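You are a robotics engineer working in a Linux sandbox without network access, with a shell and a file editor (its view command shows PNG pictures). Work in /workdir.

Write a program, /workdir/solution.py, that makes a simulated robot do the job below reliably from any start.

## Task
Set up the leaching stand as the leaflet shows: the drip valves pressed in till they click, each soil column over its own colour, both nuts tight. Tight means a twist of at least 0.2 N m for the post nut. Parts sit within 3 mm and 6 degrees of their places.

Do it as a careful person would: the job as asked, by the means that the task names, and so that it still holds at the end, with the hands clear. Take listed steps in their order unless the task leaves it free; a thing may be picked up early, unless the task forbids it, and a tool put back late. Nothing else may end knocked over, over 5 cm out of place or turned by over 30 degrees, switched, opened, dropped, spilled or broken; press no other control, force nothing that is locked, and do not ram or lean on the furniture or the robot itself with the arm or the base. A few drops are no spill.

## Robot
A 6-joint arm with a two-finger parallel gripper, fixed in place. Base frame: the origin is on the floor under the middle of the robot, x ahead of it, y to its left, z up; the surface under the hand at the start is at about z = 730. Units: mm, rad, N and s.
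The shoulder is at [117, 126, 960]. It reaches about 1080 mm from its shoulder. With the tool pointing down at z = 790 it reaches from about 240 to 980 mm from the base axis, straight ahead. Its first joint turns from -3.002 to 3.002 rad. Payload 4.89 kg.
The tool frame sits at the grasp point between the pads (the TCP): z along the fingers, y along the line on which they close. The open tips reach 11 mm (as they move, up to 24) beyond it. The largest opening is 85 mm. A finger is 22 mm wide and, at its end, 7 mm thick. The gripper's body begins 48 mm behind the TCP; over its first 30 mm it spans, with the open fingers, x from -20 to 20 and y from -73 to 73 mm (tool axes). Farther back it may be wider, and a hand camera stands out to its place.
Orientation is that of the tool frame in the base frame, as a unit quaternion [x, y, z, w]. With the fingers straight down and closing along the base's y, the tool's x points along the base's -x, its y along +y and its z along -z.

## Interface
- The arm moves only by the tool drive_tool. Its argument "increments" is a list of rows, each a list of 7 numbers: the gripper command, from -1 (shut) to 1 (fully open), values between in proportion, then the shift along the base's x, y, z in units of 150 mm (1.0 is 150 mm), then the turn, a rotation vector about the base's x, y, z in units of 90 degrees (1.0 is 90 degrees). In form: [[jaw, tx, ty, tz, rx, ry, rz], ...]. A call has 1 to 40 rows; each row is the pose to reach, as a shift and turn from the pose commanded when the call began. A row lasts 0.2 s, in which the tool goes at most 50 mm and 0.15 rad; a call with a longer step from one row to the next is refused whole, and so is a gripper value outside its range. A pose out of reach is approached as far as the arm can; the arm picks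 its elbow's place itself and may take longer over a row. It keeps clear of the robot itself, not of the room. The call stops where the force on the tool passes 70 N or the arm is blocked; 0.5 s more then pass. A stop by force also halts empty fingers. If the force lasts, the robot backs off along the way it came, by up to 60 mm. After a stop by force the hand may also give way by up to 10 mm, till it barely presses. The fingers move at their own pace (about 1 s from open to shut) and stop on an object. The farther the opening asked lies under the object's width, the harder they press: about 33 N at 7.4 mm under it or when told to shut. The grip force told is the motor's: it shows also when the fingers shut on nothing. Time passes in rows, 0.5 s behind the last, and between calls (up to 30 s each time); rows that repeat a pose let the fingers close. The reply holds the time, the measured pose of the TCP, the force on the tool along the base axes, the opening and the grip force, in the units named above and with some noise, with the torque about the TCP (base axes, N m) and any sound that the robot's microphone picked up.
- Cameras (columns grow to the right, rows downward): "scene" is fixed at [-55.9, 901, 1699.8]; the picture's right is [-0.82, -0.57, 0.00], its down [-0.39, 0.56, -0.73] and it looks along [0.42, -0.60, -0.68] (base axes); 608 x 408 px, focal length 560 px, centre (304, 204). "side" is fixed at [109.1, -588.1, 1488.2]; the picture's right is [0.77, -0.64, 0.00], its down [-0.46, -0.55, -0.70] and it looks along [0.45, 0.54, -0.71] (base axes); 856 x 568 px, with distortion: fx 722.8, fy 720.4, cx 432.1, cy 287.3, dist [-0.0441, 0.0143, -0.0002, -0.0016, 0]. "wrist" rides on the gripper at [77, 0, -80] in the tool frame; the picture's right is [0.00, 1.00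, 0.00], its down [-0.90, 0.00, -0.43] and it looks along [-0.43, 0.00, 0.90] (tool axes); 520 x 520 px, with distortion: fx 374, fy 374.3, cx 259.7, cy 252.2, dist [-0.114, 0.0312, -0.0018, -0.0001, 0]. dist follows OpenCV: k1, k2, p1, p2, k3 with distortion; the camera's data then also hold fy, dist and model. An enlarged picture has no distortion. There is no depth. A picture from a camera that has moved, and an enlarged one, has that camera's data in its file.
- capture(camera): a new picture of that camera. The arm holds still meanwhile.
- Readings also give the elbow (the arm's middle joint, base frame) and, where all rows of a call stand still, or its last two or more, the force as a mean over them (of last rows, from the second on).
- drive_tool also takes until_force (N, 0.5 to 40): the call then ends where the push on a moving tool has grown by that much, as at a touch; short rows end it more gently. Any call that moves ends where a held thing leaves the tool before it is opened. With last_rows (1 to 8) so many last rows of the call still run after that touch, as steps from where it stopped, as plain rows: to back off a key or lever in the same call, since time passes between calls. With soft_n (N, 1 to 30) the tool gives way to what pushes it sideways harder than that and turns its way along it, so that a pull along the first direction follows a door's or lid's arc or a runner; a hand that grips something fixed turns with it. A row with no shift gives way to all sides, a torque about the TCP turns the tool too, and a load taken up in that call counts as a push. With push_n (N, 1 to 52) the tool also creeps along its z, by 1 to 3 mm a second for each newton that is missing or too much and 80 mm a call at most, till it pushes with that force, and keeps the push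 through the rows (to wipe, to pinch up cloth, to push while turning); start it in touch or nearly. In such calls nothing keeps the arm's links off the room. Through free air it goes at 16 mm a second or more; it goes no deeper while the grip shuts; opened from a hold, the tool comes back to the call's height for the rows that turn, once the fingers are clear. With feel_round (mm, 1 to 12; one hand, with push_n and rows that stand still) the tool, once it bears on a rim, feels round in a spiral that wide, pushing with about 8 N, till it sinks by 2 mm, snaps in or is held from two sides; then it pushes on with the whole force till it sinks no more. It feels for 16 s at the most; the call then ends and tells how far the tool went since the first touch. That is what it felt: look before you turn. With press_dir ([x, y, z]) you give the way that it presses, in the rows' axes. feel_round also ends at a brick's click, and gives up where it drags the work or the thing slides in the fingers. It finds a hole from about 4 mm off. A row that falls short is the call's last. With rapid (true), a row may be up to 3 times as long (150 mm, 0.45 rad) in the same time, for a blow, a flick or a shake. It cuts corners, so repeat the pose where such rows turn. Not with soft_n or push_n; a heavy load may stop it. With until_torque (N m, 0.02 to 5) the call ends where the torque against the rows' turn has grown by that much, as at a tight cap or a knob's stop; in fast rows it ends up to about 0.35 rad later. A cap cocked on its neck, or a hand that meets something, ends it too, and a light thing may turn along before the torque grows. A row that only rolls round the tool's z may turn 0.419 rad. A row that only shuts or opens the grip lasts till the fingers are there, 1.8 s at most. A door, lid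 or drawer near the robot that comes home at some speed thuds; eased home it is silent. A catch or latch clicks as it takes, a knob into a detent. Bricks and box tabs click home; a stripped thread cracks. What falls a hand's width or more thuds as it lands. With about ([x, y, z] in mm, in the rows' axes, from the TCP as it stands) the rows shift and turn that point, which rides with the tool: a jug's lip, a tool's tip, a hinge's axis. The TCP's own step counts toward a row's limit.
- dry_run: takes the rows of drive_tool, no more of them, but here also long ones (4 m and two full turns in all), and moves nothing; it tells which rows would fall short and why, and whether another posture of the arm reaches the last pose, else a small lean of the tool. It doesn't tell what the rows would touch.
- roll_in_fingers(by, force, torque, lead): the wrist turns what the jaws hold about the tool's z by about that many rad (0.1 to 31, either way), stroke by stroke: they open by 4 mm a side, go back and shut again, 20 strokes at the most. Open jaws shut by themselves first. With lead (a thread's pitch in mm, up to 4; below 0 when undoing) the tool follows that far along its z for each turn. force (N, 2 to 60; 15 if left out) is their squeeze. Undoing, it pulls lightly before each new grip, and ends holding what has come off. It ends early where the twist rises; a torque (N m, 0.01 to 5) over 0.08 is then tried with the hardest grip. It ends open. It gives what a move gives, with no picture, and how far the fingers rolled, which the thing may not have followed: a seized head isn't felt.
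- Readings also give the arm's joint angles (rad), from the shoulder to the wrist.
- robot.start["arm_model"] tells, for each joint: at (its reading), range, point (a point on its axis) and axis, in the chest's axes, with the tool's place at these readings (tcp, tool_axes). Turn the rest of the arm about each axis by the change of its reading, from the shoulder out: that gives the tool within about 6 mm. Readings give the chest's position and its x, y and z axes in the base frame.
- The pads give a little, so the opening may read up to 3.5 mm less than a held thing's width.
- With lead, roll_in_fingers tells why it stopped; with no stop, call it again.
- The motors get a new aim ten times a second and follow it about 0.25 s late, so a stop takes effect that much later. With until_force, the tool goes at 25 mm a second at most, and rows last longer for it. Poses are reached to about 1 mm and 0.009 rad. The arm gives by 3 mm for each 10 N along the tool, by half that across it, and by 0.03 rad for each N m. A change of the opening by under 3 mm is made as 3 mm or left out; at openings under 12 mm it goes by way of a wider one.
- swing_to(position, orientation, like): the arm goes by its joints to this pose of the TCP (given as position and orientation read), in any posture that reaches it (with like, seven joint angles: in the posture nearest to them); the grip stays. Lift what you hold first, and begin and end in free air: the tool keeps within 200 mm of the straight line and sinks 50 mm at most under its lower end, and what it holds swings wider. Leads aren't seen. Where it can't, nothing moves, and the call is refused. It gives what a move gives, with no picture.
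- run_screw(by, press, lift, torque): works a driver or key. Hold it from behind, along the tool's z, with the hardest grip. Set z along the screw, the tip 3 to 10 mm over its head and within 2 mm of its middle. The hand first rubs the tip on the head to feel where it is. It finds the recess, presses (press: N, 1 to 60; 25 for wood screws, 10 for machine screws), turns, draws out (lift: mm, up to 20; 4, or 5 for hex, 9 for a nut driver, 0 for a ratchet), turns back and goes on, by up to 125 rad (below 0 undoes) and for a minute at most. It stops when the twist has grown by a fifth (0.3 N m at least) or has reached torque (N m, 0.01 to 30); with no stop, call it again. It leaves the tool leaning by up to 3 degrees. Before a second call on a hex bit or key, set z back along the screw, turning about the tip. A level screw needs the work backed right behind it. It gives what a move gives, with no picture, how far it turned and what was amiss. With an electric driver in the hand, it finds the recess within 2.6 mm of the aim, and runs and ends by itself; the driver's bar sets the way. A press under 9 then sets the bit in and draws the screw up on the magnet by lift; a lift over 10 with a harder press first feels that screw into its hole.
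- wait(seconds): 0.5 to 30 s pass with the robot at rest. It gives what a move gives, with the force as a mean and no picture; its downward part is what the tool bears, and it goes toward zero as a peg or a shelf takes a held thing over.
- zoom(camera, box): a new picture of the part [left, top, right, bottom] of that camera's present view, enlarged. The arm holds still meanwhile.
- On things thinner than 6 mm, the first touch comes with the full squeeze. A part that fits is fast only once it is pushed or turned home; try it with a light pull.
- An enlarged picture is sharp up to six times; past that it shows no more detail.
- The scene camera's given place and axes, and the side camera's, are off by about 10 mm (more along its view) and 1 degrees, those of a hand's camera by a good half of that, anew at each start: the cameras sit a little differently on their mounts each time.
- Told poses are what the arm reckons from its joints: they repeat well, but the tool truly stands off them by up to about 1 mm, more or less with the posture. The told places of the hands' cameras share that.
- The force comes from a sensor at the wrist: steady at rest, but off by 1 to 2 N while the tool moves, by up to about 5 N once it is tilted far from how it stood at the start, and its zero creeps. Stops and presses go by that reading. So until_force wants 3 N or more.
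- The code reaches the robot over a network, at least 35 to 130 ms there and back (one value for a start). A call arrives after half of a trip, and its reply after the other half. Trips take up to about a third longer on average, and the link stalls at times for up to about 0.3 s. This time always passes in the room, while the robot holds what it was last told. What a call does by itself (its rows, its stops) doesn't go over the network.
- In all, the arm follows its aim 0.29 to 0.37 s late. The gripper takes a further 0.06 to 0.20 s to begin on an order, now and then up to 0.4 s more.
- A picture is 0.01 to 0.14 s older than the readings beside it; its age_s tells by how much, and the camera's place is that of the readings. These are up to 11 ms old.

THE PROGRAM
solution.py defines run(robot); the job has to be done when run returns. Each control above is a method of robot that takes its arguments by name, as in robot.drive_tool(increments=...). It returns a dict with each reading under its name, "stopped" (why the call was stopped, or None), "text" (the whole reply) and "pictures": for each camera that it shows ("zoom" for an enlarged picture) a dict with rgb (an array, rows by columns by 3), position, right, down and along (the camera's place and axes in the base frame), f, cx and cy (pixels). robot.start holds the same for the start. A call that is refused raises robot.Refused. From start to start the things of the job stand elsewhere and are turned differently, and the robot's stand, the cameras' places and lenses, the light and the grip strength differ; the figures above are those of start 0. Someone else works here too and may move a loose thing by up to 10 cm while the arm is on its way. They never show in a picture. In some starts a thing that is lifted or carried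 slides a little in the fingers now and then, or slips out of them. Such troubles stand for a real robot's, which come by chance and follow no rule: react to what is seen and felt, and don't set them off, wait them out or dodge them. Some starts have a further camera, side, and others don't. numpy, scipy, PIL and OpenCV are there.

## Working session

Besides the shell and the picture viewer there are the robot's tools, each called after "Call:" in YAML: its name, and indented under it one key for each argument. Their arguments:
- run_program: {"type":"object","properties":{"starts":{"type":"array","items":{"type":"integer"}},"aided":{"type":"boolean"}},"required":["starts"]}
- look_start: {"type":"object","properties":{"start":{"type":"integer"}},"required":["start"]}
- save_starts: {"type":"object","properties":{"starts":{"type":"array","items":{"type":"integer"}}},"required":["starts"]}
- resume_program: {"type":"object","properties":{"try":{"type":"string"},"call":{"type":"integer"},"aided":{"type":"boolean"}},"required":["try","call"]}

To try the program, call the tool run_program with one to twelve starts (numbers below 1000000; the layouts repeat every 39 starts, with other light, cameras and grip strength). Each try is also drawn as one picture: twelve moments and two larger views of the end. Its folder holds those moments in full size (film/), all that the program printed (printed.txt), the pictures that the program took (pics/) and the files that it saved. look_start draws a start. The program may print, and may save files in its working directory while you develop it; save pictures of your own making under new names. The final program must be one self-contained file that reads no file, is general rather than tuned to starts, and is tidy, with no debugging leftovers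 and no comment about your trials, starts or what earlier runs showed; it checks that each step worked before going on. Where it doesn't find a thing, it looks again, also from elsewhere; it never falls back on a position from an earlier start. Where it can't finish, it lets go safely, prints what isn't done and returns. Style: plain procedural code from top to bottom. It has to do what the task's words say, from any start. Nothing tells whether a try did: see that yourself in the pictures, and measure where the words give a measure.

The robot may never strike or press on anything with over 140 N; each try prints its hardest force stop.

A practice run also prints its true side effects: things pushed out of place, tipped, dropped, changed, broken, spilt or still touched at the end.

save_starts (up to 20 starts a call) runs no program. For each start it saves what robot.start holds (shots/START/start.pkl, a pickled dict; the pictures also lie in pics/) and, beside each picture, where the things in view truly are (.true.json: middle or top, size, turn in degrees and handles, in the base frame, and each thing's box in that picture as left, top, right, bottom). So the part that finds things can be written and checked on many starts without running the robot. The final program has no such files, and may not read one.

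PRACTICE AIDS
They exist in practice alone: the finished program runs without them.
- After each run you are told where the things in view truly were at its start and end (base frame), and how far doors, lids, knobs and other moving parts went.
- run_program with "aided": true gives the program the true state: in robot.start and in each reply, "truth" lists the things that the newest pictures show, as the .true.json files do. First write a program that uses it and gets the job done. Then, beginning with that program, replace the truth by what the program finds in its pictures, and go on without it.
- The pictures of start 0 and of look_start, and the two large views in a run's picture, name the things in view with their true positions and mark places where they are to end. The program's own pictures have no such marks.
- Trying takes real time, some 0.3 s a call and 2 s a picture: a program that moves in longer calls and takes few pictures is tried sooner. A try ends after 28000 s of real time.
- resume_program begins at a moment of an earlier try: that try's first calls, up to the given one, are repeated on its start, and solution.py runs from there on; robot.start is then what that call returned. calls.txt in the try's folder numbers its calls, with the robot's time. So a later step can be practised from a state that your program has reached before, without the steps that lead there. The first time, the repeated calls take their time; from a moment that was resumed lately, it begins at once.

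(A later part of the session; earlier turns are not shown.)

Call:
run_program:
  starts: [222,223,224,225,226,227,228,229,230,231]

```text
start 222: the program ran to its end; ended at 2722 s after 1258 calls; force stops 0; side effects: none; picture: runs/046_start222/film.png
truly, at the start (base frame, mm): leaching stand middle [559.0, 32.0, 807.0], turned -33.0 degrees; collecting vial middle [531.0, 187.0, 745.0], turned -14.0 degrees; collecting vial middle [489.0, 250.0, 765.0], turned -11.0 degrees; collecting vial middle [692.0, 265.0, 765.0], turned 105.0 degrees; collecting vial middle [627.0, 252.0, 765.0], turned 175.0 degrees; valve bar middle [557.0, 363.0, 751.0], turned -7.0 degrees; guide bar middle [565.0, 433.0, 750.0], turned -7.0 degrees; red soil column middle [607.0, -167.0, 779.0], turned 174.0 degrees; reservoir cup middle [356.0, -369.0, 748.0], turned 90.0 degrees; yellow soil column middle [659.0, -124.0, 772.0], turned 100.0 degrees; reservoir cup middle [530.0, -155.0, 758.0], turned 27.0 degrees; green soil column middle [708.0, -264.0, 772.0], turned 15.0 degrees; reservoir cup middle [586.0, -320.0, 758.0], turned -111.0 degrees; blue soil column middle [757.0, -345.0, 742.0], turned 91.0 degrees; reservoir cup middle [581.0, -413.0, 748.0], turned 175.0 degrees; drip valve middle [534.0, -206.0, 748.0], turned 64.0 degrees
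truly, at the end (base frame, mm): leaching stand middle [558.0, 32.0, 807.0], turned -33.0 degrees; collecting vial middle [627.0, -14.0, 766.0], turned -25.0 degrees; collecting vial middle [534.0, 47.0, 766.0], turned -123.0 degrees; collecting vial middle [581.0, 17.0, 766.0], turned 14.0 degrees; collecting vial middle [489.0, 77.0, 766.0], turned 122.0 degrees; valve bar middle [558.0, 31.0, 808.0], turned -33.0 degrees; guide bar middle [558.0, 32.0, 870.0], turned 147.0 degrees; red soil column middle [489.0, 77.0, 873.0], turned 21.0 degrees; reservoir cup middle [535.0, 46.0, 925.0], turned 4.0 degrees; yellow soil column middle [535.0, 46.0, 873.0], turned 117.0 degrees; reservoir cup middle [489.0, 77.0, 925.0], turned -109.0 degrees; green soil column middle [581.0, 16.0, 873.0], turned -118.0 degrees; reservoir cup middle [581.0, 16.0, 925.0], turned -53.0 degrees; blue soil column middle [627.0, -14.0, 873.0], turned -159.0 degrees; reservoir cup middle [627.0, -14.0, 925.0], turned 7.0 degrees; drip valve middle [489.0, 76.0, 819.0], turned -119.0 degrees
The stand is set up.

start 223: the program ran to its end; ended at 3425 s after 1542 calls; force stops 0; side effects: none; picture: runs/046_start223/film.png
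truly, at the start (base frame, mm): leaching stand middle [712.0, -59.0, 807.0], turned 16.0 degrees; collecting vial middle [594.0, 185.0, 745.0], turned 171.0 degrees; collecting vial middle [593.0, 273.0, 765.0], turned -164.0 degrees; collecting vial middle [719.0, 209.0, 765.0], turned 58.0 degrees; collecting vial middle [802.0, 273.0, 765.0], turned 98.0 degrees; valve bar middle [681.0, 360.0, 751.0], turned -6.0 degrees; guide bar middle [710.0, 418.0, 750.0], turned -9.0 degrees; red soil column middle [543.0, -424.0, 772.0], turned 110.0 degrees; reservoir cup middle [613.0, -345.0, 758.0], turned -56.0 degrees; yellow soil column middle [803.0, -188.0, 779.0], turned -87.0 degrees; reservoir cup middle [698.0, -219.0, 758.0], turned 15.0 degrees; green soil column middle [787.0, -412.0, 779.0], turned 61.0 degrees; reservoir cup middle [726.0, -302.0, 758.0], turned 13.0 degrees; blue soil column middle [679.0, -402.0, 779.0], turned 103.0 degrees; reservoir cup middle [600.0, -464.0, 747.0], turned 0.0 degrees; drip valve middle [860.0, -166.0, 740.0], turned -4.0 degrees
truly, at the end (base frame, mm): leaching stand middle [712.0, -59.0, 807.0], turned 16.0 degrees; collecting vial middle [633.0, -82.0, 766.0], turned 106.0 degrees; collecting vial middle [738.0, -52.0, 766.0], turned 61.0 degrees; collecting vial middle [686.0, -67.0, 766.0], turned -76.0 degrees; collecting vial middle [792.0, -37.0, 766.0], turned -109.0 degrees; valve bar middle [712.0, -59.0, 808.0], turned 16.0 degrees; guide bar middle [712.0, -59.0, 869.0], turned -164.0 degrees; red soil column middle [633.0, -81.0, 873.0], turned -85.0 degrees; reservoir cup middle [739.0, -51.0, 925.0], turned 100.0 degrees; yellow soil column middle [686.0, -66.0, 873.0], turned -102.0 degrees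; reservoir cup middle [686.0, -67.0, 925.0], turned 170.0 degrees; green soil column middle [739.0, -51.0, 873.0], turned 47.0 degrees; reservoir cup middle [633.0, -81.0, 925.0], turned 169.0 degrees; blue soil column middle [792.0, -36.0, 873.0], turned 89.0 degrees; reservoir cup middle [791.0, -36.0, 925.0], turned 28.0 degrees; drip valve middle [633.0, -82.0, 819.0], turned -95.0 degrees
The stand is set up.

start 224: the program ran to its end; ended at 3019 s after 1359 calls; force stops 0; side effects: none; picture: runs/046_start224/film.png
truly, at the start (base frame, mm): leaching stand middle [735.0, 51.0, 807.0], turned -161.0 degrees; collecting vial middle [711.0, 342.0, 765.0], turned 153.0 degrees; collecting vial middle [792.0, 335.0, 765.0], turned -171.0 degrees; collecting vial middle [855.0, 284.0, 765.0], turned -106.0 degrees; collecting vial middle [852.0, 329.0, 765.0], turned -96.0 degrees; valve bar middle [901.0, 398.0, 745.0], turned -15.0 degrees; guide bar middle [764.0, 496.0, 750.0], turned -6.0 degrees; red soil column middle [951.0, -188.0, 742.0], turned 90.0 degrees; reservoir cup middle [770.0, -119.0, 758.0], turned -102.0 degrees; yellow soil column middle [864.0, -311.0, 779.0], turned 70.0 degrees; reservoir cup middle [780.0, -171.0, 758.0], turned -90.0 degrees; green soil column middle [659.0, -291.0, 779.0], turned -115.0 degrees; reservoir cup middle [780.0, -229.0, 758.0], turned -90.0 degrees; blue soil column middle [890.0, -124.0, 779.0], turned 53.0 degrees; reservoir cup middle [780.0, -287.0, 758.0], turned -90.0 degrees; drip valve middle [896.0, -244.0, 748.0], turned -22.0 degrees
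truly, at the end (base frame, mm): leaching stand middle [735.0, 51.0, 807.0], turned -162.0 degrees; collecting vial middle [760.0, 59.0, 766.0], turned 11.0 degrees; collecting vial middle [812.0, 77.0, 766.0], turned 47.0 degrees; collecting vial middle [708.0, 42.0, 766.0], turned 142.0 degrees; collecting vial middle [657.0, 25.0, 766.0], turned -59.0 degrees; valve bar middle [735.0, 51.0, 808.0], turned 18.0 degrees; guide bar middle [734.0, 51.0, 870.0], turned -162.0 degrees; red soil column middle [813.0, 77.0, 873.0], turned 173.0 degrees; reservoir cup middle [813.0, 77.0, 925.0], turned -94.0 degrees; yellow soil column middle [760.0, 60.0, 873.0], turned -51.0 degrees; reservoir cup middle [761.0, 61.0, 925.0], turned -162.0 degrees; green soil column middle [708.0, 43.0, 873.0], turned 34.0 degrees; reservoir cup middle [656.0, 26.0, 925.0], turned 58.0 degrees; blue soil column middle [656.0, 26.0, 873.0], turned 21.0 degrees; reservoir cup middle [708.0, 43.0, 925.0], turned -162.0 degrees; drip valve middle [709.0, 43.0, 819.0], turned 153.0 degrees
The stand is set up.

start 225: the program ran to its end; ended at 2715 s after 1186 calls; force stops 0; side effects: none; picture: runs/046_start225/film.png
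truly, at the start (base frame, mm): leaching stand middle [591.0, 95.0, 807.0], turned -93.0 degrees; collecting vial middle [441.0, 383.0, 765.0], turned 134.0 degrees; collecting vial middle [522.0, 360.0, 765.0], turned 111.0 degrees; collecting vial middle [600.0, 385.0, 765.0], turned -163.0 degrees; collecting vial middle [600.0, 279.0, 745.0], turned 175.0 degrees; valve bar middle [575.0, 456.0, 751.0], turned -1.0 degrees; guide bar middle [576.0, 526.0, 750.0], turned -1.0 degrees; red soil column middle [758.0, -142.0, 772.0], turned -144.0 degrees; reservoir cup middle [659.0, -111.0, 758.0], turned -118.0 degrees; yellow soil column middle [670.0, -223.0, 779.0], turned 103.0 degrees; reservoir cup middle [550.0, -200.0, 758.0], turned -9.0 degrees; green soil column middle [586.0, -138.0, 779.0], turned 143.0 degrees; reservoir cup middle [461.0, -313.0, 758.0], turned -70.0 degrees; blue soil column middle [655.0, -178.0, 779.0], turned -73.0 degrees; reservoir cup middle [528.0, -337.0, 749.0], turned 114.0 degrees; drip valve middle [463.0, -119.0, 748.0], turned -75.0 degrees
truly, at the end (base frame, mm): leaching stand middle [590.0, 95.0, 807.0], turned -93.0 degrees; collecting vial middle [592.0, 122.0, 766.0], turned 121.0 degrees; collecting vial middle [594.0, 177.0, 766.0], turned 38.0 degrees; collecting vial middle [590.0, 67.0, 766.0], turned 165.0 degrees; collecting vial middle [587.0, 12.0, 766.0], turned 178.0 degrees; valve bar middle [590.0, 95.0, 808.0], turned 87.0 degrees; guide bar middle [590.0, 95.0, 870.0], turned 88.0 degrees; red soil column middle [594.0, 178.0, 873.0], turned 134.0 degrees; reservoir cup middle [589.0, 68.0, 925.0], turned 169.0 degrees; yellow soil column middle [591.0, 123.0, 873.0], turned -159.0 degrees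; reservoir cup middle [591.0, 123.0, 925.0], turned 179.0 degrees; green soil column middle [589.0, 68.0, 873.0], turned -120.0 degrees; reservoir cup middle [594.0, 178.0, 925.0], turned -144.0 degrees; blue soil column middle [586.0, 13.0, 873.0], turned -136.0 degrees; reservoir cup middle [587.0, 13.0, 925.0], turned 124.0 degrees; drip valve middle [586.0, 13.0, 819.0], turned 133.0 degrees
The stand is set up.

start 226: the program ran to its end; ended at 2459 s after 1167 calls; force stops 1, the hardest at 70 N; side effects: none; picture: runs/046_start226/film.png
truly, at the start (base frame, mm): leaching stand middle [686.0, 2.0, 807.0], turned -158.0 degrees; collecting vial middle [621.0, 314.0, 765.0], turned 62.0 degrees; collecting vial middle [543.0, 251.0, 765.0], turned -175.0 degrees; collecting vial middle [727.0, 293.0, 765.0], turned -92.0 degrees; collecting vial middle [739.0, 207.0, 744.0], turned -179.0 degrees; valve bar middle [695.0, 382.0, 751.0], turned -2.0 degrees; guide bar middle [698.0, 451.0, 750.0], turned -2.0 degrees; red soil column middle [860.0, -164.0, 772.0], turned -75.0 degrees; reservoir cup middle [517.0, -170.0, 748.0], turned -94.0 degrees; yellow soil column middle [772.0, -262.0, 779.0], turned -90.0 degrees; reservoir cup middle [570.0, -297.0, 758.0], turned 139.0 degrees; green soil column middle [810.0, -333.0, 779.0], turned -90.0 degrees; reservoir cup middle [730.0, -279.0, 758.0], turned -90.0 degrees; blue soil column middle [799.0, -122.0, 772.0], turned 56.0 degrees; reservoir cup middle [753.0, -364.0, 758.0], turned -102.0 degrees; drip valve middle [598.0, -361.0, 748.0], turned 47.0 degrees
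truly, at the end (base frame, mm): leaching stand middle [686.0, 3.0, 807.0], turned -158.0 degrees; collecting vial middle [712.0, 13.0, 766.0], turned 95.0 degrees; collecting vial middle [661.0, -8.0, 766.0], turned -133.0 degrees; collecting vial middle [611.0, -29.0, 766.0], turned -51.0 degrees; collecting vial middle [763.0, 35.0, 766.0], turned 127.0 degrees; valve bar middle [687.0, 2.0, 808.0], turned 22.0 degrees; guide bar middle [687.0, 3.0, 870.0], turned 22.0 degrees; red soil column middle [763.0, 34.0, 873.0], turned 128.0 degrees; reservoir cup middle [712.0, 13.0, 925.0], turned 68.0 degrees; yellow soil column middle [712.0, 13.0, 873.0], turned -127.0 degrees; reservoir cup middle [763.0, 34.0, 925.0], turned 101.0 degrees; green soil column middle [661.0, -8.0, 873.0], turned -138.0 degrees; reservoir cup middle [611.0, -29.0, 925.0], turned 103.0 degrees; blue soil column middle [611.0, -29.0, 873.0], turned -112.0 degrees; reservoir cup middle [661.0, -8.0, 925.0], turned -150.0 degrees; drip valve middle [712.0, 13.0, 819.0], turned -52.0 degrees
The stand is set up.

start 227: the program ran to its end; ended at 2376 s after 1135 calls; force stops 0; side effects: none; picture: runs/046_start227/film.png
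truly, at the start (base frame, mm): leaching stand middle [616.0, -8.0, 807.0], turned -21.0 degrees; collecting vial middle [562.0, 283.0, 765.0], turned 123.0 degrees; collecting vial middle [574.0, 219.0, 765.0], turned 94.0 degrees; collecting vial middle [663.0, 209.0, 765.0], turned 128.0 degrees; collecting vial middle [748.0, 261.0, 765.0], turned -141.0 degrees; valve bar middle [602.0, 340.0, 751.0], turned 2.0 degrees; guide bar middle [599.0, 410.0, 750.0], turned 2.0 degrees; red soil column middle [753.0, -310.0, 772.0], turned 14.0 degrees; reservoir cup middle [644.0, -192.0, 758.0], turned 73.0 degrees; yellow soil column middle [719.0, -189.0, 779.0], turned -172.0 degrees; reservoir cup middle [599.0, -348.0, 758.0], turned -96.0 degrees; green soil column middle [678.0, -378.0, 779.0], turned -149.0 degrees; reservoir cup middle [743.0, -367.0, 758.0], turned -47.0 degrees; blue soil column middle [480.0, -236.0, 779.0], turned -81.0 degrees; reservoir cup middle [498.0, -396.0, 758.0], turned 70.0 degrees; drip valve middle [672.0, -330.0, 748.0], turned -111.0 degrees
truly, at the end (base frame, mm): leaching stand middle [616.0, -8.0, 807.0], turned -21.0 degrees; collecting vial middle [693.0, -37.0, 766.0], turned -99.0 degrees; collecting vial middle [641.0, -17.0, 766.0], turned -127.0 degrees; collecting vial middle [539.0, 22.0, 766.0], turned 127.0 degrees; collecting vial middle [590.0, 2.0, 766.0], turned -3.0 degrees; valve bar middle [616.0, -8.0, 808.0], turned -21.0 degrees; guide bar middle [616.0, -8.0, 869.0], turned -21.0 degrees; red soil column middle [538.0, 22.0, 873.0], turned 123.0 degrees; reservoir cup middle [590.0, 2.0, 925.0], turned 3.0 degrees; yellow soil column middle [590.0, 2.0, 873.0], turned 97.0 degrees; reservoir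 cup middle [641.0, -17.0, 925.0], turned -7.0 degrees; green soil column middle [641.0, -17.0, 873.0], turned 120.0 degrees; reservoir cup middle [693.0, -37.0, 925.0], turned -128.0 degrees; blue soil column middle [693.0, -37.0, 873.0], turned -152.0 degrees; reservoir cup middle [538.0, 22.0, 925.0], turned -17.0 degrees; drip valve middle [590.0, 2.0, 819.0], turned 66.0 degrees
The stand is set up.

start 228: the program ran to its end; ended at 2582 s after 1238 calls; force stops 0; side effects: none; picture: runs/046_start228/film.png
truly, at the start (base frame, mm): leaching stand middle [623.0, 0.0, 807.0], turned -50.0 degrees; collecting vial middle [685.0, 213.0, 765.0], turned 90.0 degrees; collecting vial middle [610.0, 280.0, 765.0], turned -107.0 degrees; collecting vial middle [677.0, 266.0, 765.0], turned 161.0 degrees; collecting vial middle [780.0, 271.0, 765.0], turned -26.0 degrees; valve bar middle [626.0, 342.0, 751.0], turned 4.0 degrees; guide bar middle [621.0, 412.0, 750.0], turned 4.0 degrees; red soil column middle [792.0, -345.0, 779.0], turned 70.0 degrees; reservoir cup middle [508.0, -198.0, 758.0], turned -141.0 degrees; yellow soil column middle [717.0, -187.0, 779.0], turned 142.0 degrees; reservoir cup middle [699.0, -308.0, 758.0], turned 50.0 degrees; green soil column middle [794.0, -397.0, 779.0], turned 157.0 degrees; reservoir cup middle [842.0, -280.0, 747.0], turned -90.0 degrees; blue soil column middle [591.0, -401.0, 779.0], turned -99.0 degrees; reservoir cup middle [574.0, -207.0, 758.0], turned -164.0 degrees; drip valve middle [535.0, -412.0, 748.0], turned -45.0 degrees
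truly, at the end (base frame, mm): leaching stand middle [622.0, 0.0, 807.0], turned -50.0 degrees; collecting vial middle [605.0, 21.0, 766.0], turned -105.0 degrees; collecting vial middle [570.0, 63.0, 766.0], turned -177.0 degrees; collecting vial middle [675.0, -64.0, 766.0], turned -89.0 degrees; collecting vial middle [641.0, -21.0, 766.0], turned 78.0 degrees; valve bar middle [622.0, 0.0, 808.0], turned -50.0 degrees; guide bar middle [622.0, 0.0, 870.0], turned -50.0 degrees; red soil column middle [569.0, 63.0, 873.0], turned 71.0 degrees; reservoir cup middle [569.0, 63.0, 925.0], turned 10.0 degrees; yellow soil column middle [604.0, 21.0, 873.0], turned 132.0 degrees; reservoir cup middle [605.0, 21.0, 925.0], turned -160.0 degrees; green soil column middle [640.0, -21.0, 873.0], turned -51.0 degrees; reservoir cup middle [675.0, -64.0, 925.0], turned 146.0 degrees; blue soil column middle [675.0, -63.0, 873.0], turned -129.0 degrees; reservoir cup middle [640.0, -22.0, 925.0], turned 166.0 degrees; drip valve middle [605.0, 21.0, 819.0], turned 77.0 degrees
The stand is set up.

start 229: the program ran to its end; ended at 2700 s after 1278 calls; force stops 0; side effects: none; picture: runs/046_start229/film.png
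truly, at the start (base frame, mm): leaching stand middle [678.0, 148.0, 807.0], turned 143.0 degrees; collecting vial middle [586.0, 399.0, 765.0], turned 78.0 degrees; collecting vial middle [650.0, 340.0, 765.0], turned -133.0 degrees; collecting vial middle [655.0, 402.0, 765.0], turned 125.0 degrees; collecting vial middle [789.0, 378.0, 765.0], turned 180.0 degrees; valve bar middle [689.0, 473.0, 751.0], turned 7.0 degrees; guide bar middle [681.0, 543.0, 750.0], turned 7.0 degrees; red soil column middle [826.0, -276.0, 772.0], turned 11.0 degrees; reservoir cup middle [542.0, -22.0, 750.0], turned -64.0 degrees; yellow soil column middle [647.0, -141.0, 779.0], turned -142.0 degrees; reservoir cup middle [691.0, -45.0, 758.0], turned -15.0 degrees; green soil column middle [597.0, -264.0, 779.0], turned 114.0 degrees; reservoir cup middle [721.0, -142.0, 758.0], turned 70.0 degrees; blue soil column middle [688.0, -328.0, 742.0], turned 180.0 degrees; reservoir cup middle [603.0, 2.0, 747.0], turned 175.0 degrees; drip valve middle [766.0, -31.0, 748.0], turned -167.0 degrees
truly, at the end (base frame, mm): leaching stand middle [678.0, 147.0, 807.0], turned 143.0 degrees; collecting vial middle [700.0, 130.0, 766.0], turned 53.0 degrees; collecting vial middle [656.0, 164.0, 766.0], turned -149.0 degrees; collecting vial middle [743.0, 97.0, 766.0], turned -123.0 degrees; collecting vial middle [611.0, 196.0, 766.0], turned 163.0 degrees; valve bar middle [677.0, 147.0, 808.0], turned -37.0 degrees; guide bar middle [678.0, 147.0, 870.0], turned -37.0 degrees; red soil column middle [744.0, 97.0, 873.0], turned 14.0 degrees; reservoir cup middle [744.0, 97.0, 925.0], turned -60.0 degrees; yellow soil column middle [700.0, 130.0, 873.0], turned 42.0 degrees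; reservoir cup middle [700.0, 130.0, 925.0], turned -12.0 degrees; green soil column middle [656.0, 164.0, 873.0], turned -63.0 degrees; reservoir cup middle [656.0, 164.0, 925.0], turned 74.0 degrees; blue soil column middle [612.0, 197.0, 873.0], turned 168.0 degrees; reservoir cup middle [611.0, 197.0, 925.0], turned -2.0 degrees; drip valve middle [743.0, 98.0, 819.0], turned -131.0 degrees
The stand is set up.

start 230: the program ran to its end; ended at 3056 s after 1298 calls; force stops 0; side effects: none; picture: runs/046_start230/film.png
truly, at the start (base frame, mm): leaching stand middle [742.0, -11.0, 807.0], turned 164.0 degrees; collecting vial middle [640.0, 237.0, 765.0], turned -26.0 degrees; collecting vial middle [740.0, 280.0, 765.0], turned 63.0 degrees; collecting vial middle [817.0, 271.0, 765.0], turned 169.0 degrees; collecting vial middle [830.0, 179.0, 745.0], turned 174.0 degrees; valve bar middle [744.0, 359.0, 751.0], turned -3.0 degrees; guide bar middle [747.0, 429.0, 750.0], turned -3.0 degrees; red soil column middle [663.0, -477.0, 742.0], turned -173.0 degrees; reservoir cup middle [942.0, -244.0, 747.0], turned 92.0 degrees; yellow soil column middle [826.0, -183.0, 779.0], turned -90.0 degrees; reservoir cup middle [760.0, -207.0, 758.0], turned 56.0 degrees; green soil column middle [757.0, -367.0, 750.0], turned 108.0 degrees; reservoir cup middle [629.0, -204.0, 758.0], turned -133.0 degrees; blue soil column middle [809.0, -267.0, 750.0], turned 60.0 degrees; reservoir cup middle [797.0, -465.0, 748.0], turned 3.0 degrees; drip valve middle [662.0, -398.0, 748.0], turned -19.0 degrees
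truly, at the end (base frame, mm): leaching stand middle [742.0, -11.0, 807.0], turned 164.0 degrees; collecting vial middle [768.0, -19.0, 766.0], turned 108.0 degrees; collecting vial middle [715.0, -4.0, 766.0], turned -162.0 degrees; collecting vial middle [821.0, -33.0, 766.0], turned -56.0 degrees; collecting vial middle [662.0, 11.0, 766.0], turned -25.0 degrees; valve bar middle [742.0, -11.0, 808.0], turned -16.0 degrees; guide bar middle [742.0, -11.0, 869.0], turned 164.0 degrees; red soil column middle [821.0, -33.0, 873.0], turned -119.0 degrees; reservoir cup middle [716.0, -3.0, 925.0], turned -60.0 degrees; yellow soil column middle [769.0, -18.0, 873.0], turned 115.0 degrees; reservoir cup middle [768.0, -19.0, 925.0], turned 81.0 degrees; green soil column middle [716.0, -3.0, 873.0], turned -130.0 degrees; reservoir cup middle [821.0, -33.0, 925.0], turned -109.0 degrees; blue soil column middle [662.0, 12.0, 873.0], turned -136.0 degrees; reservoir cup middle [662.0, 12.0, 925.0], turned -108.0 degrees; drip valve middle [715.0, -3.0, 819.0], turned 36.0 degrees
The stand is set up.

start 231: the program ran to its end; ended at 2774 s after 1263 calls; force stops 0; side effects: none; picture: runs/046_start231/film.png
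truly, at the start (base frame, mm): leaching stand middle [730.0, 60.0, 807.0], turned -89.0 degrees; collecting vial middle [594.0, 183.0, 745.0], turned -2.0 degrees; collecting vial middle [608.0, 280.0, 765.0], turned -4.0 degrees; collecting vial middle [599.0, 342.0, 765.0], turned -180.0 degrees; collecting vial middle [823.0, 264.0, 745.0], turned -88.0 degrees; valve bar middle [784.0, 350.0, 745.0], turned 0.0 degrees; guide bar middle [632.0, 433.0, 750.0], turned -2.0 degrees; red soil column middle [810.0, -360.0, 772.0], turned -105.0 degrees; reservoir cup middle [634.0, -163.0, 758.0], turned -140.0 degrees; yellow soil column middle [809.0, -152.0, 772.0], turned -44.0 degrees; reservoir cup middle [670.0, -246.0, 758.0], turned 169.0 degrees; green soil column middle [579.0, -179.0, 779.0], turned 158.0 degrees; reservoir cup middle [461.0, -184.0, 747.0], turned -90.0 degrees; blue soil column middle [792.0, -243.0, 779.0], turned -119.0 degrees; reservoir cup middle [714.0, -368.0, 758.0], turned -105.0 degrees; drip valve middle [511.0, -292.0, 748.0], turned 114.0 degrees
truly, at the end (base frame, mm): leaching stand middle [730.0, 60.0, 807.0], turned -89.0 degrees; collecting vial middle [729.0, 142.0, 766.0], turned 76.0 degrees; collecting vial middle [729.0, 87.0, 766.0], turned 97.0 degrees; collecting vial middle [730.0, 32.0, 766.0], turned -70.0 degrees; collecting vial middle [731.0, -23.0, 766.0], turned -180.0 degrees; valve bar middle [729.0, 60.0, 808.0], turned 91.0 degrees; guide bar middle [730.0, 59.0, 870.0], turned 91.0 degrees; red soil column middle [728.0, 142.0, 873.0], turned -145.0 degrees; reservoir cup middle [729.0, 87.0, 925.0], turned 1.0 degrees; yellow soil column middle [730.0, 87.0, 873.0], turned -124.0 degrees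; reservoir cup middle [730.0, 32.0, 925.0], turned 139.0 degrees; green soil column middle [729.0, 32.0, 873.0], turned 139.0 degrees; reservoir cup middle [730.0, -24.0, 925.0], turned -115.0 degrees; blue soil column middle [730.0, -23.0, 873.0], turned 21.0 degrees; reservoir cup middle [729.0, 142.0, 925.0], turned -135.0 degrees; drip valve middle [729.0, 87.0, 819.0], turned 112.0 degrees
The stand is set up.
```

```bash
cd /workdir && cat tmp/chk.py; echo ------; cat tmp/near.py; echo -----; cat tmp/near2.py; ls runs/046_start222; ls runs/046_start222/pics | tail -5; tail -5 runs/046_start222/calls.txt | cut -c1-250; cmp solution.py runs/046_start222/solution.py && echo same
```

```text
import numpy as np,glob,cv2,os
D={200:((708,107,91),[(707,135),(706,189),(708,79),(710,24)],[(710,23),(708,78),(708,133),(706,188)],[(708,133),(707,189),(710,24),(709,79)],[(708,106),(708,106)]),
201:((578,6,132),[(560,26),(524,67),(596,-15),(633,-56)],[(633,-56),(597,-16),(560,26),(524,67)],[(524,67),(560,26),(596,-16),(633,-57)],[(578,5),(578,5)]),
202:((518,148,149),[(589,106),(447,190),(542,134),(495,163)],[(588,107),(541,134),(493,163),(447,191)],[(494,163),(447,191),(541,135),(589,107)],[(517,149),(518,148)]),
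203:((661,-2,-134),[(642,-22),(719,56),(604,-61),(681,17)],[(720,57),(681,18),(642,-21),(604,-61)],[(719,57),(642,-22),(604,-61),(681,18)],[(662,-2),(661,-2)]),
204:((682,46,-42),[(620,102),(702,28),(743,-9),(662,65)],[(620,101),(662,65),(703,28),(743,-8)],[(744,-8),(662,65),(703,28),(621,101)],[(682,47),(682,46)]),
205:((566,20,-40),[(587,2),(503,72),(545,37),(629,-34)],[(504,73),(546,37),(587,2),(630,-34)],[(504,72),(588,2),(630,-34),(546,37)],[(566,19),(566,20)]),
206:((622,138,120),[(663,67),(581,209),(636,114),(608,162)],[(664,66),(636,115),(609,162),(582,209)],[(665,67),(609,162),(637,115),(582,209)],[(623,138),(623,138)]),
207:((648,111,85),[(651,138),(641,29),(646,83),(655,193)],[(641,28),(646,83),(651,138),(654,193)],[(651,139),(654,193),(645,83),(641,29)],[(648,111),(648,111)]),
208:((615,-13,25),[(541,-47),(640,-1),(690,23),(590,-24)],[(541,-48),(590,-24),(640,-1),(690,23)],[(591,-24),(640,-1),(540,-48),(690,23)],[(615,-13),(615,-13)]),
209:((693,113,-6),[(720,109),(666,116),(775,104),(611,122)],[(611,121),(665,116),(720,109),(775,103)],[(775,103),(666,116),(721,109),(611,121)],[(692,112),(693,113)])}
for s,((x,y,a),v,c,u,b) in D.items():
    S=np.array([x,y])+np.outer([-82.5,-27.5,27.5,82.5],[np.cos(np.radians(a)),np.sin(np.radians(a))])
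    f=lambda P:np.linalg.norm(np.array(P)[:,None]-S,axis=2).min(0).max()
    print(s,'vials %.1f columns(own colour) %.1f cups %.1f bars %.1f'%(f(v),np.linalg.norm(np.array(c)-S,axis=1).max(),f(u),np.linalg.norm(np.array(b)-(x,y),axis=1).max()))
for name,ss in (('end_a',range(200,205)),('end_b',range(205,210))):
    rows=[]
    for s in ss:
        P=sorted(glob.glob(f'runs/043_start{s}/pics/*zoom*.png')+glob.glob(f'runs/043_start{s}/pics/*zoom*.jpg'),key=lambda p:int(os.path.basename(p).split('_')[0]))
        print(s,len(P),P[-1])
        rows.append(np.hstack([cv2.resize(cv2.imread(p),(400,400),interpolation=cv2.INTER_AREA) for p in P[-4:]]))
    cv2.imwrite(f'pics/{name}.png',np.vstack(rows))
------
import numpy as np,glob,json,os
np.set_printoptions(precision=0,suppress=True)
for s in range(200,210):
    P=sorted(glob.glob(f'runs/043_start{s}/pics/*zoom.json'),key=lambda p:int(os.path.basename(p).split('_')[0]))
    calls=[l.split() for l in open(f'runs/043_start{s}/calls.txt')]
    zc=[c for c in calls if c[3]=='zoom']
    L=[]
    for p,c in zip(P,zc):
        j=json.load(open(p)); pos=np.array(j['position']); al=np.array(j['along']); rt=np.array(j['right'])
        L.append((int(os.path.basename(p).split('_')[0]),int(c[0]),float(c[1]),pos,al,rt,j['f']))
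    wide=[abs(l[3][2]-1133)<14 and l[5][1]>.9 for l in L]
    k=0
    while k<len(L):
        n=0
        while k+n<len(L) and wide[k+n]: n+=1
        if n>=3 and L[k][1]>130: print(s,'pic',L[k][0],'call',L[k][1],'t',L[k][2],'n',n,'| before:',[(l[0],l[1],int(l[3][2])) for l in L[k-3:k]])
        k+=max(n,1)
-----
import cv2,numpy as np,glob
E=[(200,658,598,608),(200,784,721,731),(200,1277,1203,1206),(201,434,387,397),(201,525,474,486),(201,783,722,729),(201,921,857,866),(201,1431,1358,1372),(202,747,688,696),(202,1281,1211,1221),(202,1391,1319,1330),(204,730,673,680),(206,644,590,600),(208,539,488,496)]
T=[]
for s,n,a,b in E:
    t={int(l.split()[0]):float(l.split()[1]) for l in open(f'runs/043_start{s}/calls.txt')}
    print(s,n,[round(t[k]-t[k-1],1) for k in range(a+1,b+1)])
    im=cv2.resize(cv2.imread(glob.glob(f'runs/043_start{s}/pics/{n:03d}_zoom.png')[0]),(280,280),interpolation=cv2.INTER_AREA)
    cv2.putText(im,f'{s} {n}',(5,20),0,.6,(0,255,255),2); T.append(im)
T.append(0*im)
cv2.imwrite('pics/m.png',np.vstack([np.hstack(T[k:k+5]) for k in (0,5,10)]))
calls.txt
film
film.png
pics
printed.txt
solution.py
985_zoom.png
988_zoom.json
988_zoom.png
996_zoom.json
996_zoom.png
1254 2715.4 s drive_tool
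1255 2716.5 s drive_tool
1256 2716.6 s zoom
1257 2718.2 s drive_tool
1258 2721.7 s drive_tool
same
```

View /workdir/runs/046_start226/film.png

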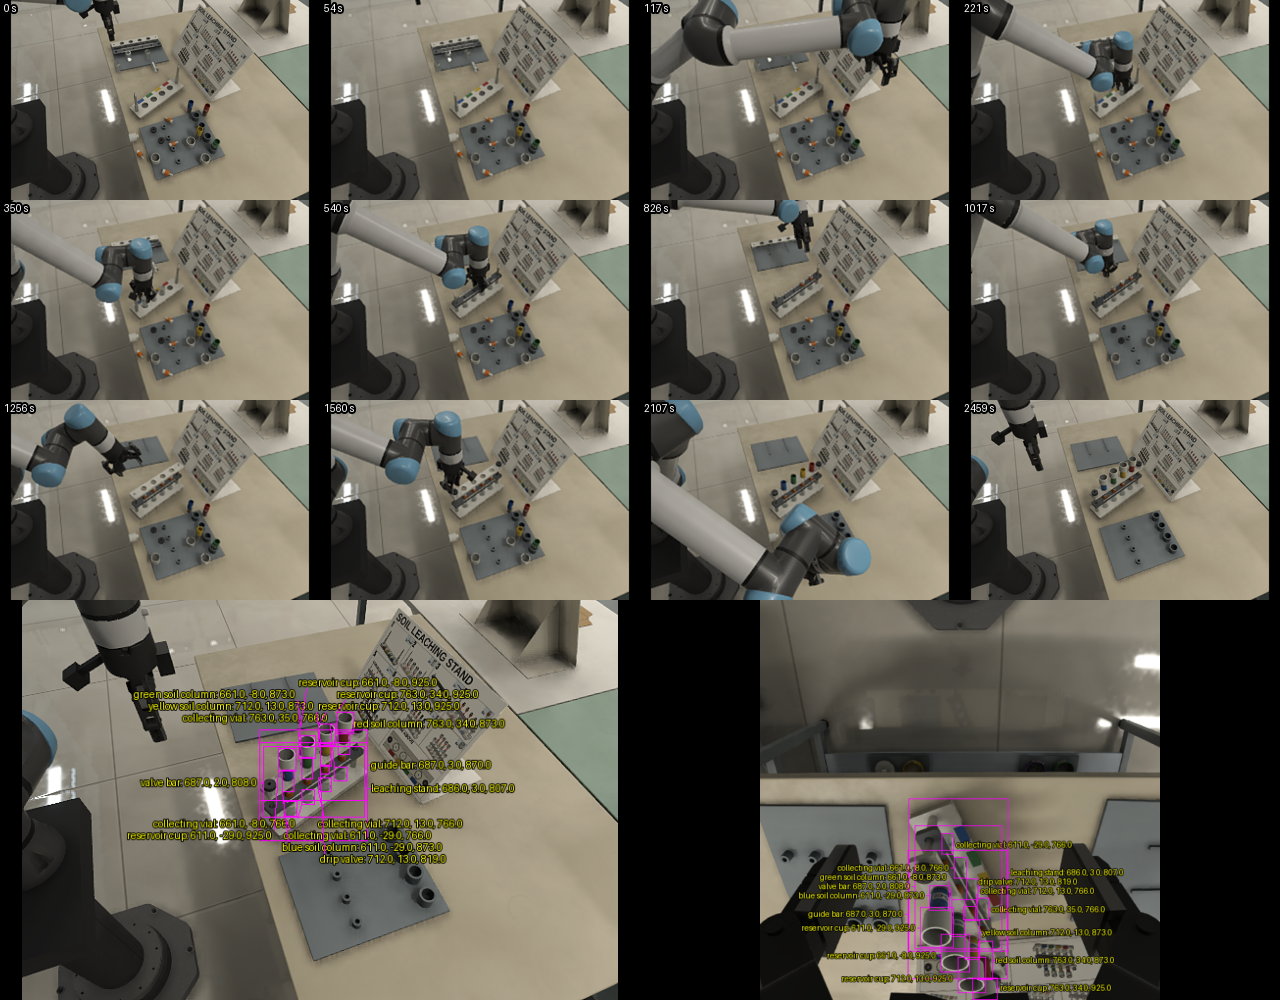

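```bash
cd /workdir && cat > tmp/chk2.py <<'E'
import numpy as np,glob,cv2,os
D={222:((558,32,-33),[(627,-14),(534,47),(581,17),(489,77)],[(489,77),(535,46),(581,16),(627,-14)],[(535,46),(489,77),(581,16),(627,-14)],[(558,31),(558,32)]),
223:((712,-59,16),[(633,-82),(738,-52),(686,-67),(792,-37)],[(633,-81),(686,-66),(739,-51),(792,-36)],[(739,-51),(686,-67),(633,-81),(791,-36)],[(712,-59),(712,-59)]),
224:((735,51,-162),[(760,59),(812,77),(708,42),(657,25)],[(813,77),(760,60),(708,43),(656,26)],[(813,77),(761,61),(656,26),(708,43)],[(735,51),(734,51)]),
225:((590,95,-93),[(592,122),(594,177),(590,67),(587,12)],[(594,178),(591,123),(589,68),(586,13)],[(589,68),(591,123),(594,178),(587,13)],[(590,95),(590,95)]),
226:((686,3,-158),[(712,13),(661,-8),(611,-29),(763,35)],[(763,34),(712,13),(661,-8),(611,-29)],[(712,13),(763,34),(611,-29),(661,-8)],[(687,2),(687,3)]),
227:((616,-8,-21),[(693,-37),(641,-17),(539,22),(590,2)],[(538,22),(590,2),(641,-17),(693,-37)],[(590,2),(641,-17),(693,-37),(538,22)],[(616,-8),(616,-8)]),
228:((622,0,-50),[(605,21),(570,63),(675,-64),(641,-21)],[(569,63),(604,21),(640,-21),(675,-63)],[(569,63),(605,21),(675,-64),(640,-22)],[(622,0),(622,0)]),
229:((678,147,143),[(700,130),(656,164),(743,97),(611,196)],[(744,97),(700,130),(656,164),(612,197)],[(744,97),(700,130),(656,164),(611,197)],[(677,147),(678,147)]),
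230:((742,-11,164),[(768,-19),(715,-4),(821,-33),(662,11)],[(821,-33),(769,-18),(716,-3),(662,12)],[(716,-3),(768,-19),(821,-33),(662,12)],[(742,-11),(742,-11)]),
231:((730,60,-89),[(729,142),(729,87),(730,32),(731,-23)],[(728,142),(730,87),(729,32),(730,-23)],[(729,87),(730,32),(730,-24),(729,142)],[(729,60),(730,59)])}
for s,((x,y,a),v,c,u,b) in D.items():
    S=np.array([x,y])+np.outer([-82.5,-27.5,27.5,82.5],[np.cos(np.radians(a)),np.sin(np.radians(a))])
    f=lambda P:np.linalg.norm(np.array(P)[:,None]-S,axis=2).min(0).max()
    print(s,'vials %.1f columns(own colour) %.1f cups %.1f bars %.1f'%(f(v),np.linalg.norm(np.array(c)-S,axis=1).max(),f(u),np.linalg.norm(np.array(b)-(x,y),axis=1).max()))
for name,ss in (('end_a',range(222,227)),('end_b',range(227,232))):
    rows=[]
    for s in ss:
        P=sorted(glob.glob(f'runs/046_start{s}/pics/*zoom*.png'),key=lambda p:int(os.path.basename(p).split('_')[0]))
        rows.append(np.hstack([cv2.resize(cv2.imread(p),(400,400),interpolation=cv2.INTER_AREA) for p in P[-4:]]))
    cv2.imwrite(f'pics/{name}.png',np.vstack(rows))
E
python tmp/chk2.py; sed -e 's/range(200,210)/range(222,232)/; s/043_/046_/g' tmp/near.py > tmp/near46.py; python tmp/near46.py
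```

```text
222 vials 1.1 columns(own colour) 1.1 cups 1.1 bars 1.0
223 vials 1.0 columns(own colour) 0.8 cups 0.8 bars 0.0
224 vials 1.5 columns(own colour) 1.3 cups 1.5 bars 1.0
225 vials 1.5 columns(own colour) 0.7 cups 1.4 bars 0.0
226 vials 1.9 columns(own colour) 1.9 cups 1.9 bars 1.4
227 vials 1.1 columns(own colour) 1.1 cups 1.1 bars 0.0
228 vials 1.3 columns(own colour) 0.3 cups 1.0 bars 0.0
229 vials 1.3 columns(own colour) 0.5 cups 1.2 bars 1.0
230 vials 1.0 columns(own colour) 0.8 cups 0.8 bars 0.0
231 vials 0.7 columns(own colour) 1.6 cups 2.1 bars 1.0
223 pic 244 call 210 t 356.9 n 4 | before: [(226, 194, 970), (229, 197, 944), (233, 200, 911)]
223 pic 564 call 510 t 1060.8 n 4 | before: [(548, 495, 924), (551, 498, 924), (555, 502, 820)]
223 pic 802 call 741 t 1574.8 n 6 | before: [(793, 732, 1119), (796, 735, 1071), (799, 738, 1106)]
223 pic 832 call 771 t 1609.0 n 6 | before: [(823, 762, 1070), (826, 765, 1102), (829, 768, 1088)]
223 pic 863 call 801 t 1641.1 n 6 | before: [(854, 792, 1103), (857, 795, 1103), (860, 798, 1113)]
223 pic 893 call 831 t 1673.5 n 3 | before: [(884, 822, 1070), (887, 825, 1056), (890, 828, 1106)]
223 pic 918 call 855 t 1747.2 n 4 | before: [(902, 840, 924), (906, 843, 924), (910, 847, 818)]
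223 pic 1056 call 990 t 2041.7 n 4 | before: [(1042, 976, 1078), (1045, 979, 1097), (1048, 982, 874)]
223 pic 1195 call 1126 t 2461.6 n 4 | before: [(1175, 1107, 1098), (1178, 1110, 934), (1181, 1113, 925)]
224 pic 173 call 147 t 215.1 n 4 | before: [(155, 131, 952), (158, 134, 944), (165, 140, 909)]
228 pic 525 call 474 t 805.2 n 4 | before: [(507, 457, 933), (510, 460, 928), (517, 466, 826)]
229 pic 1144 call 1076 t 2301.8 n 4 | before: [(1128, 1060, 931), (1131, 1063, 934), (1137, 1069, 887)]
231 pic 245 call 211 t 339.5 n 4 | before: [(231, 198, 926), (234, 201, 929), (237, 204, 799)]
```

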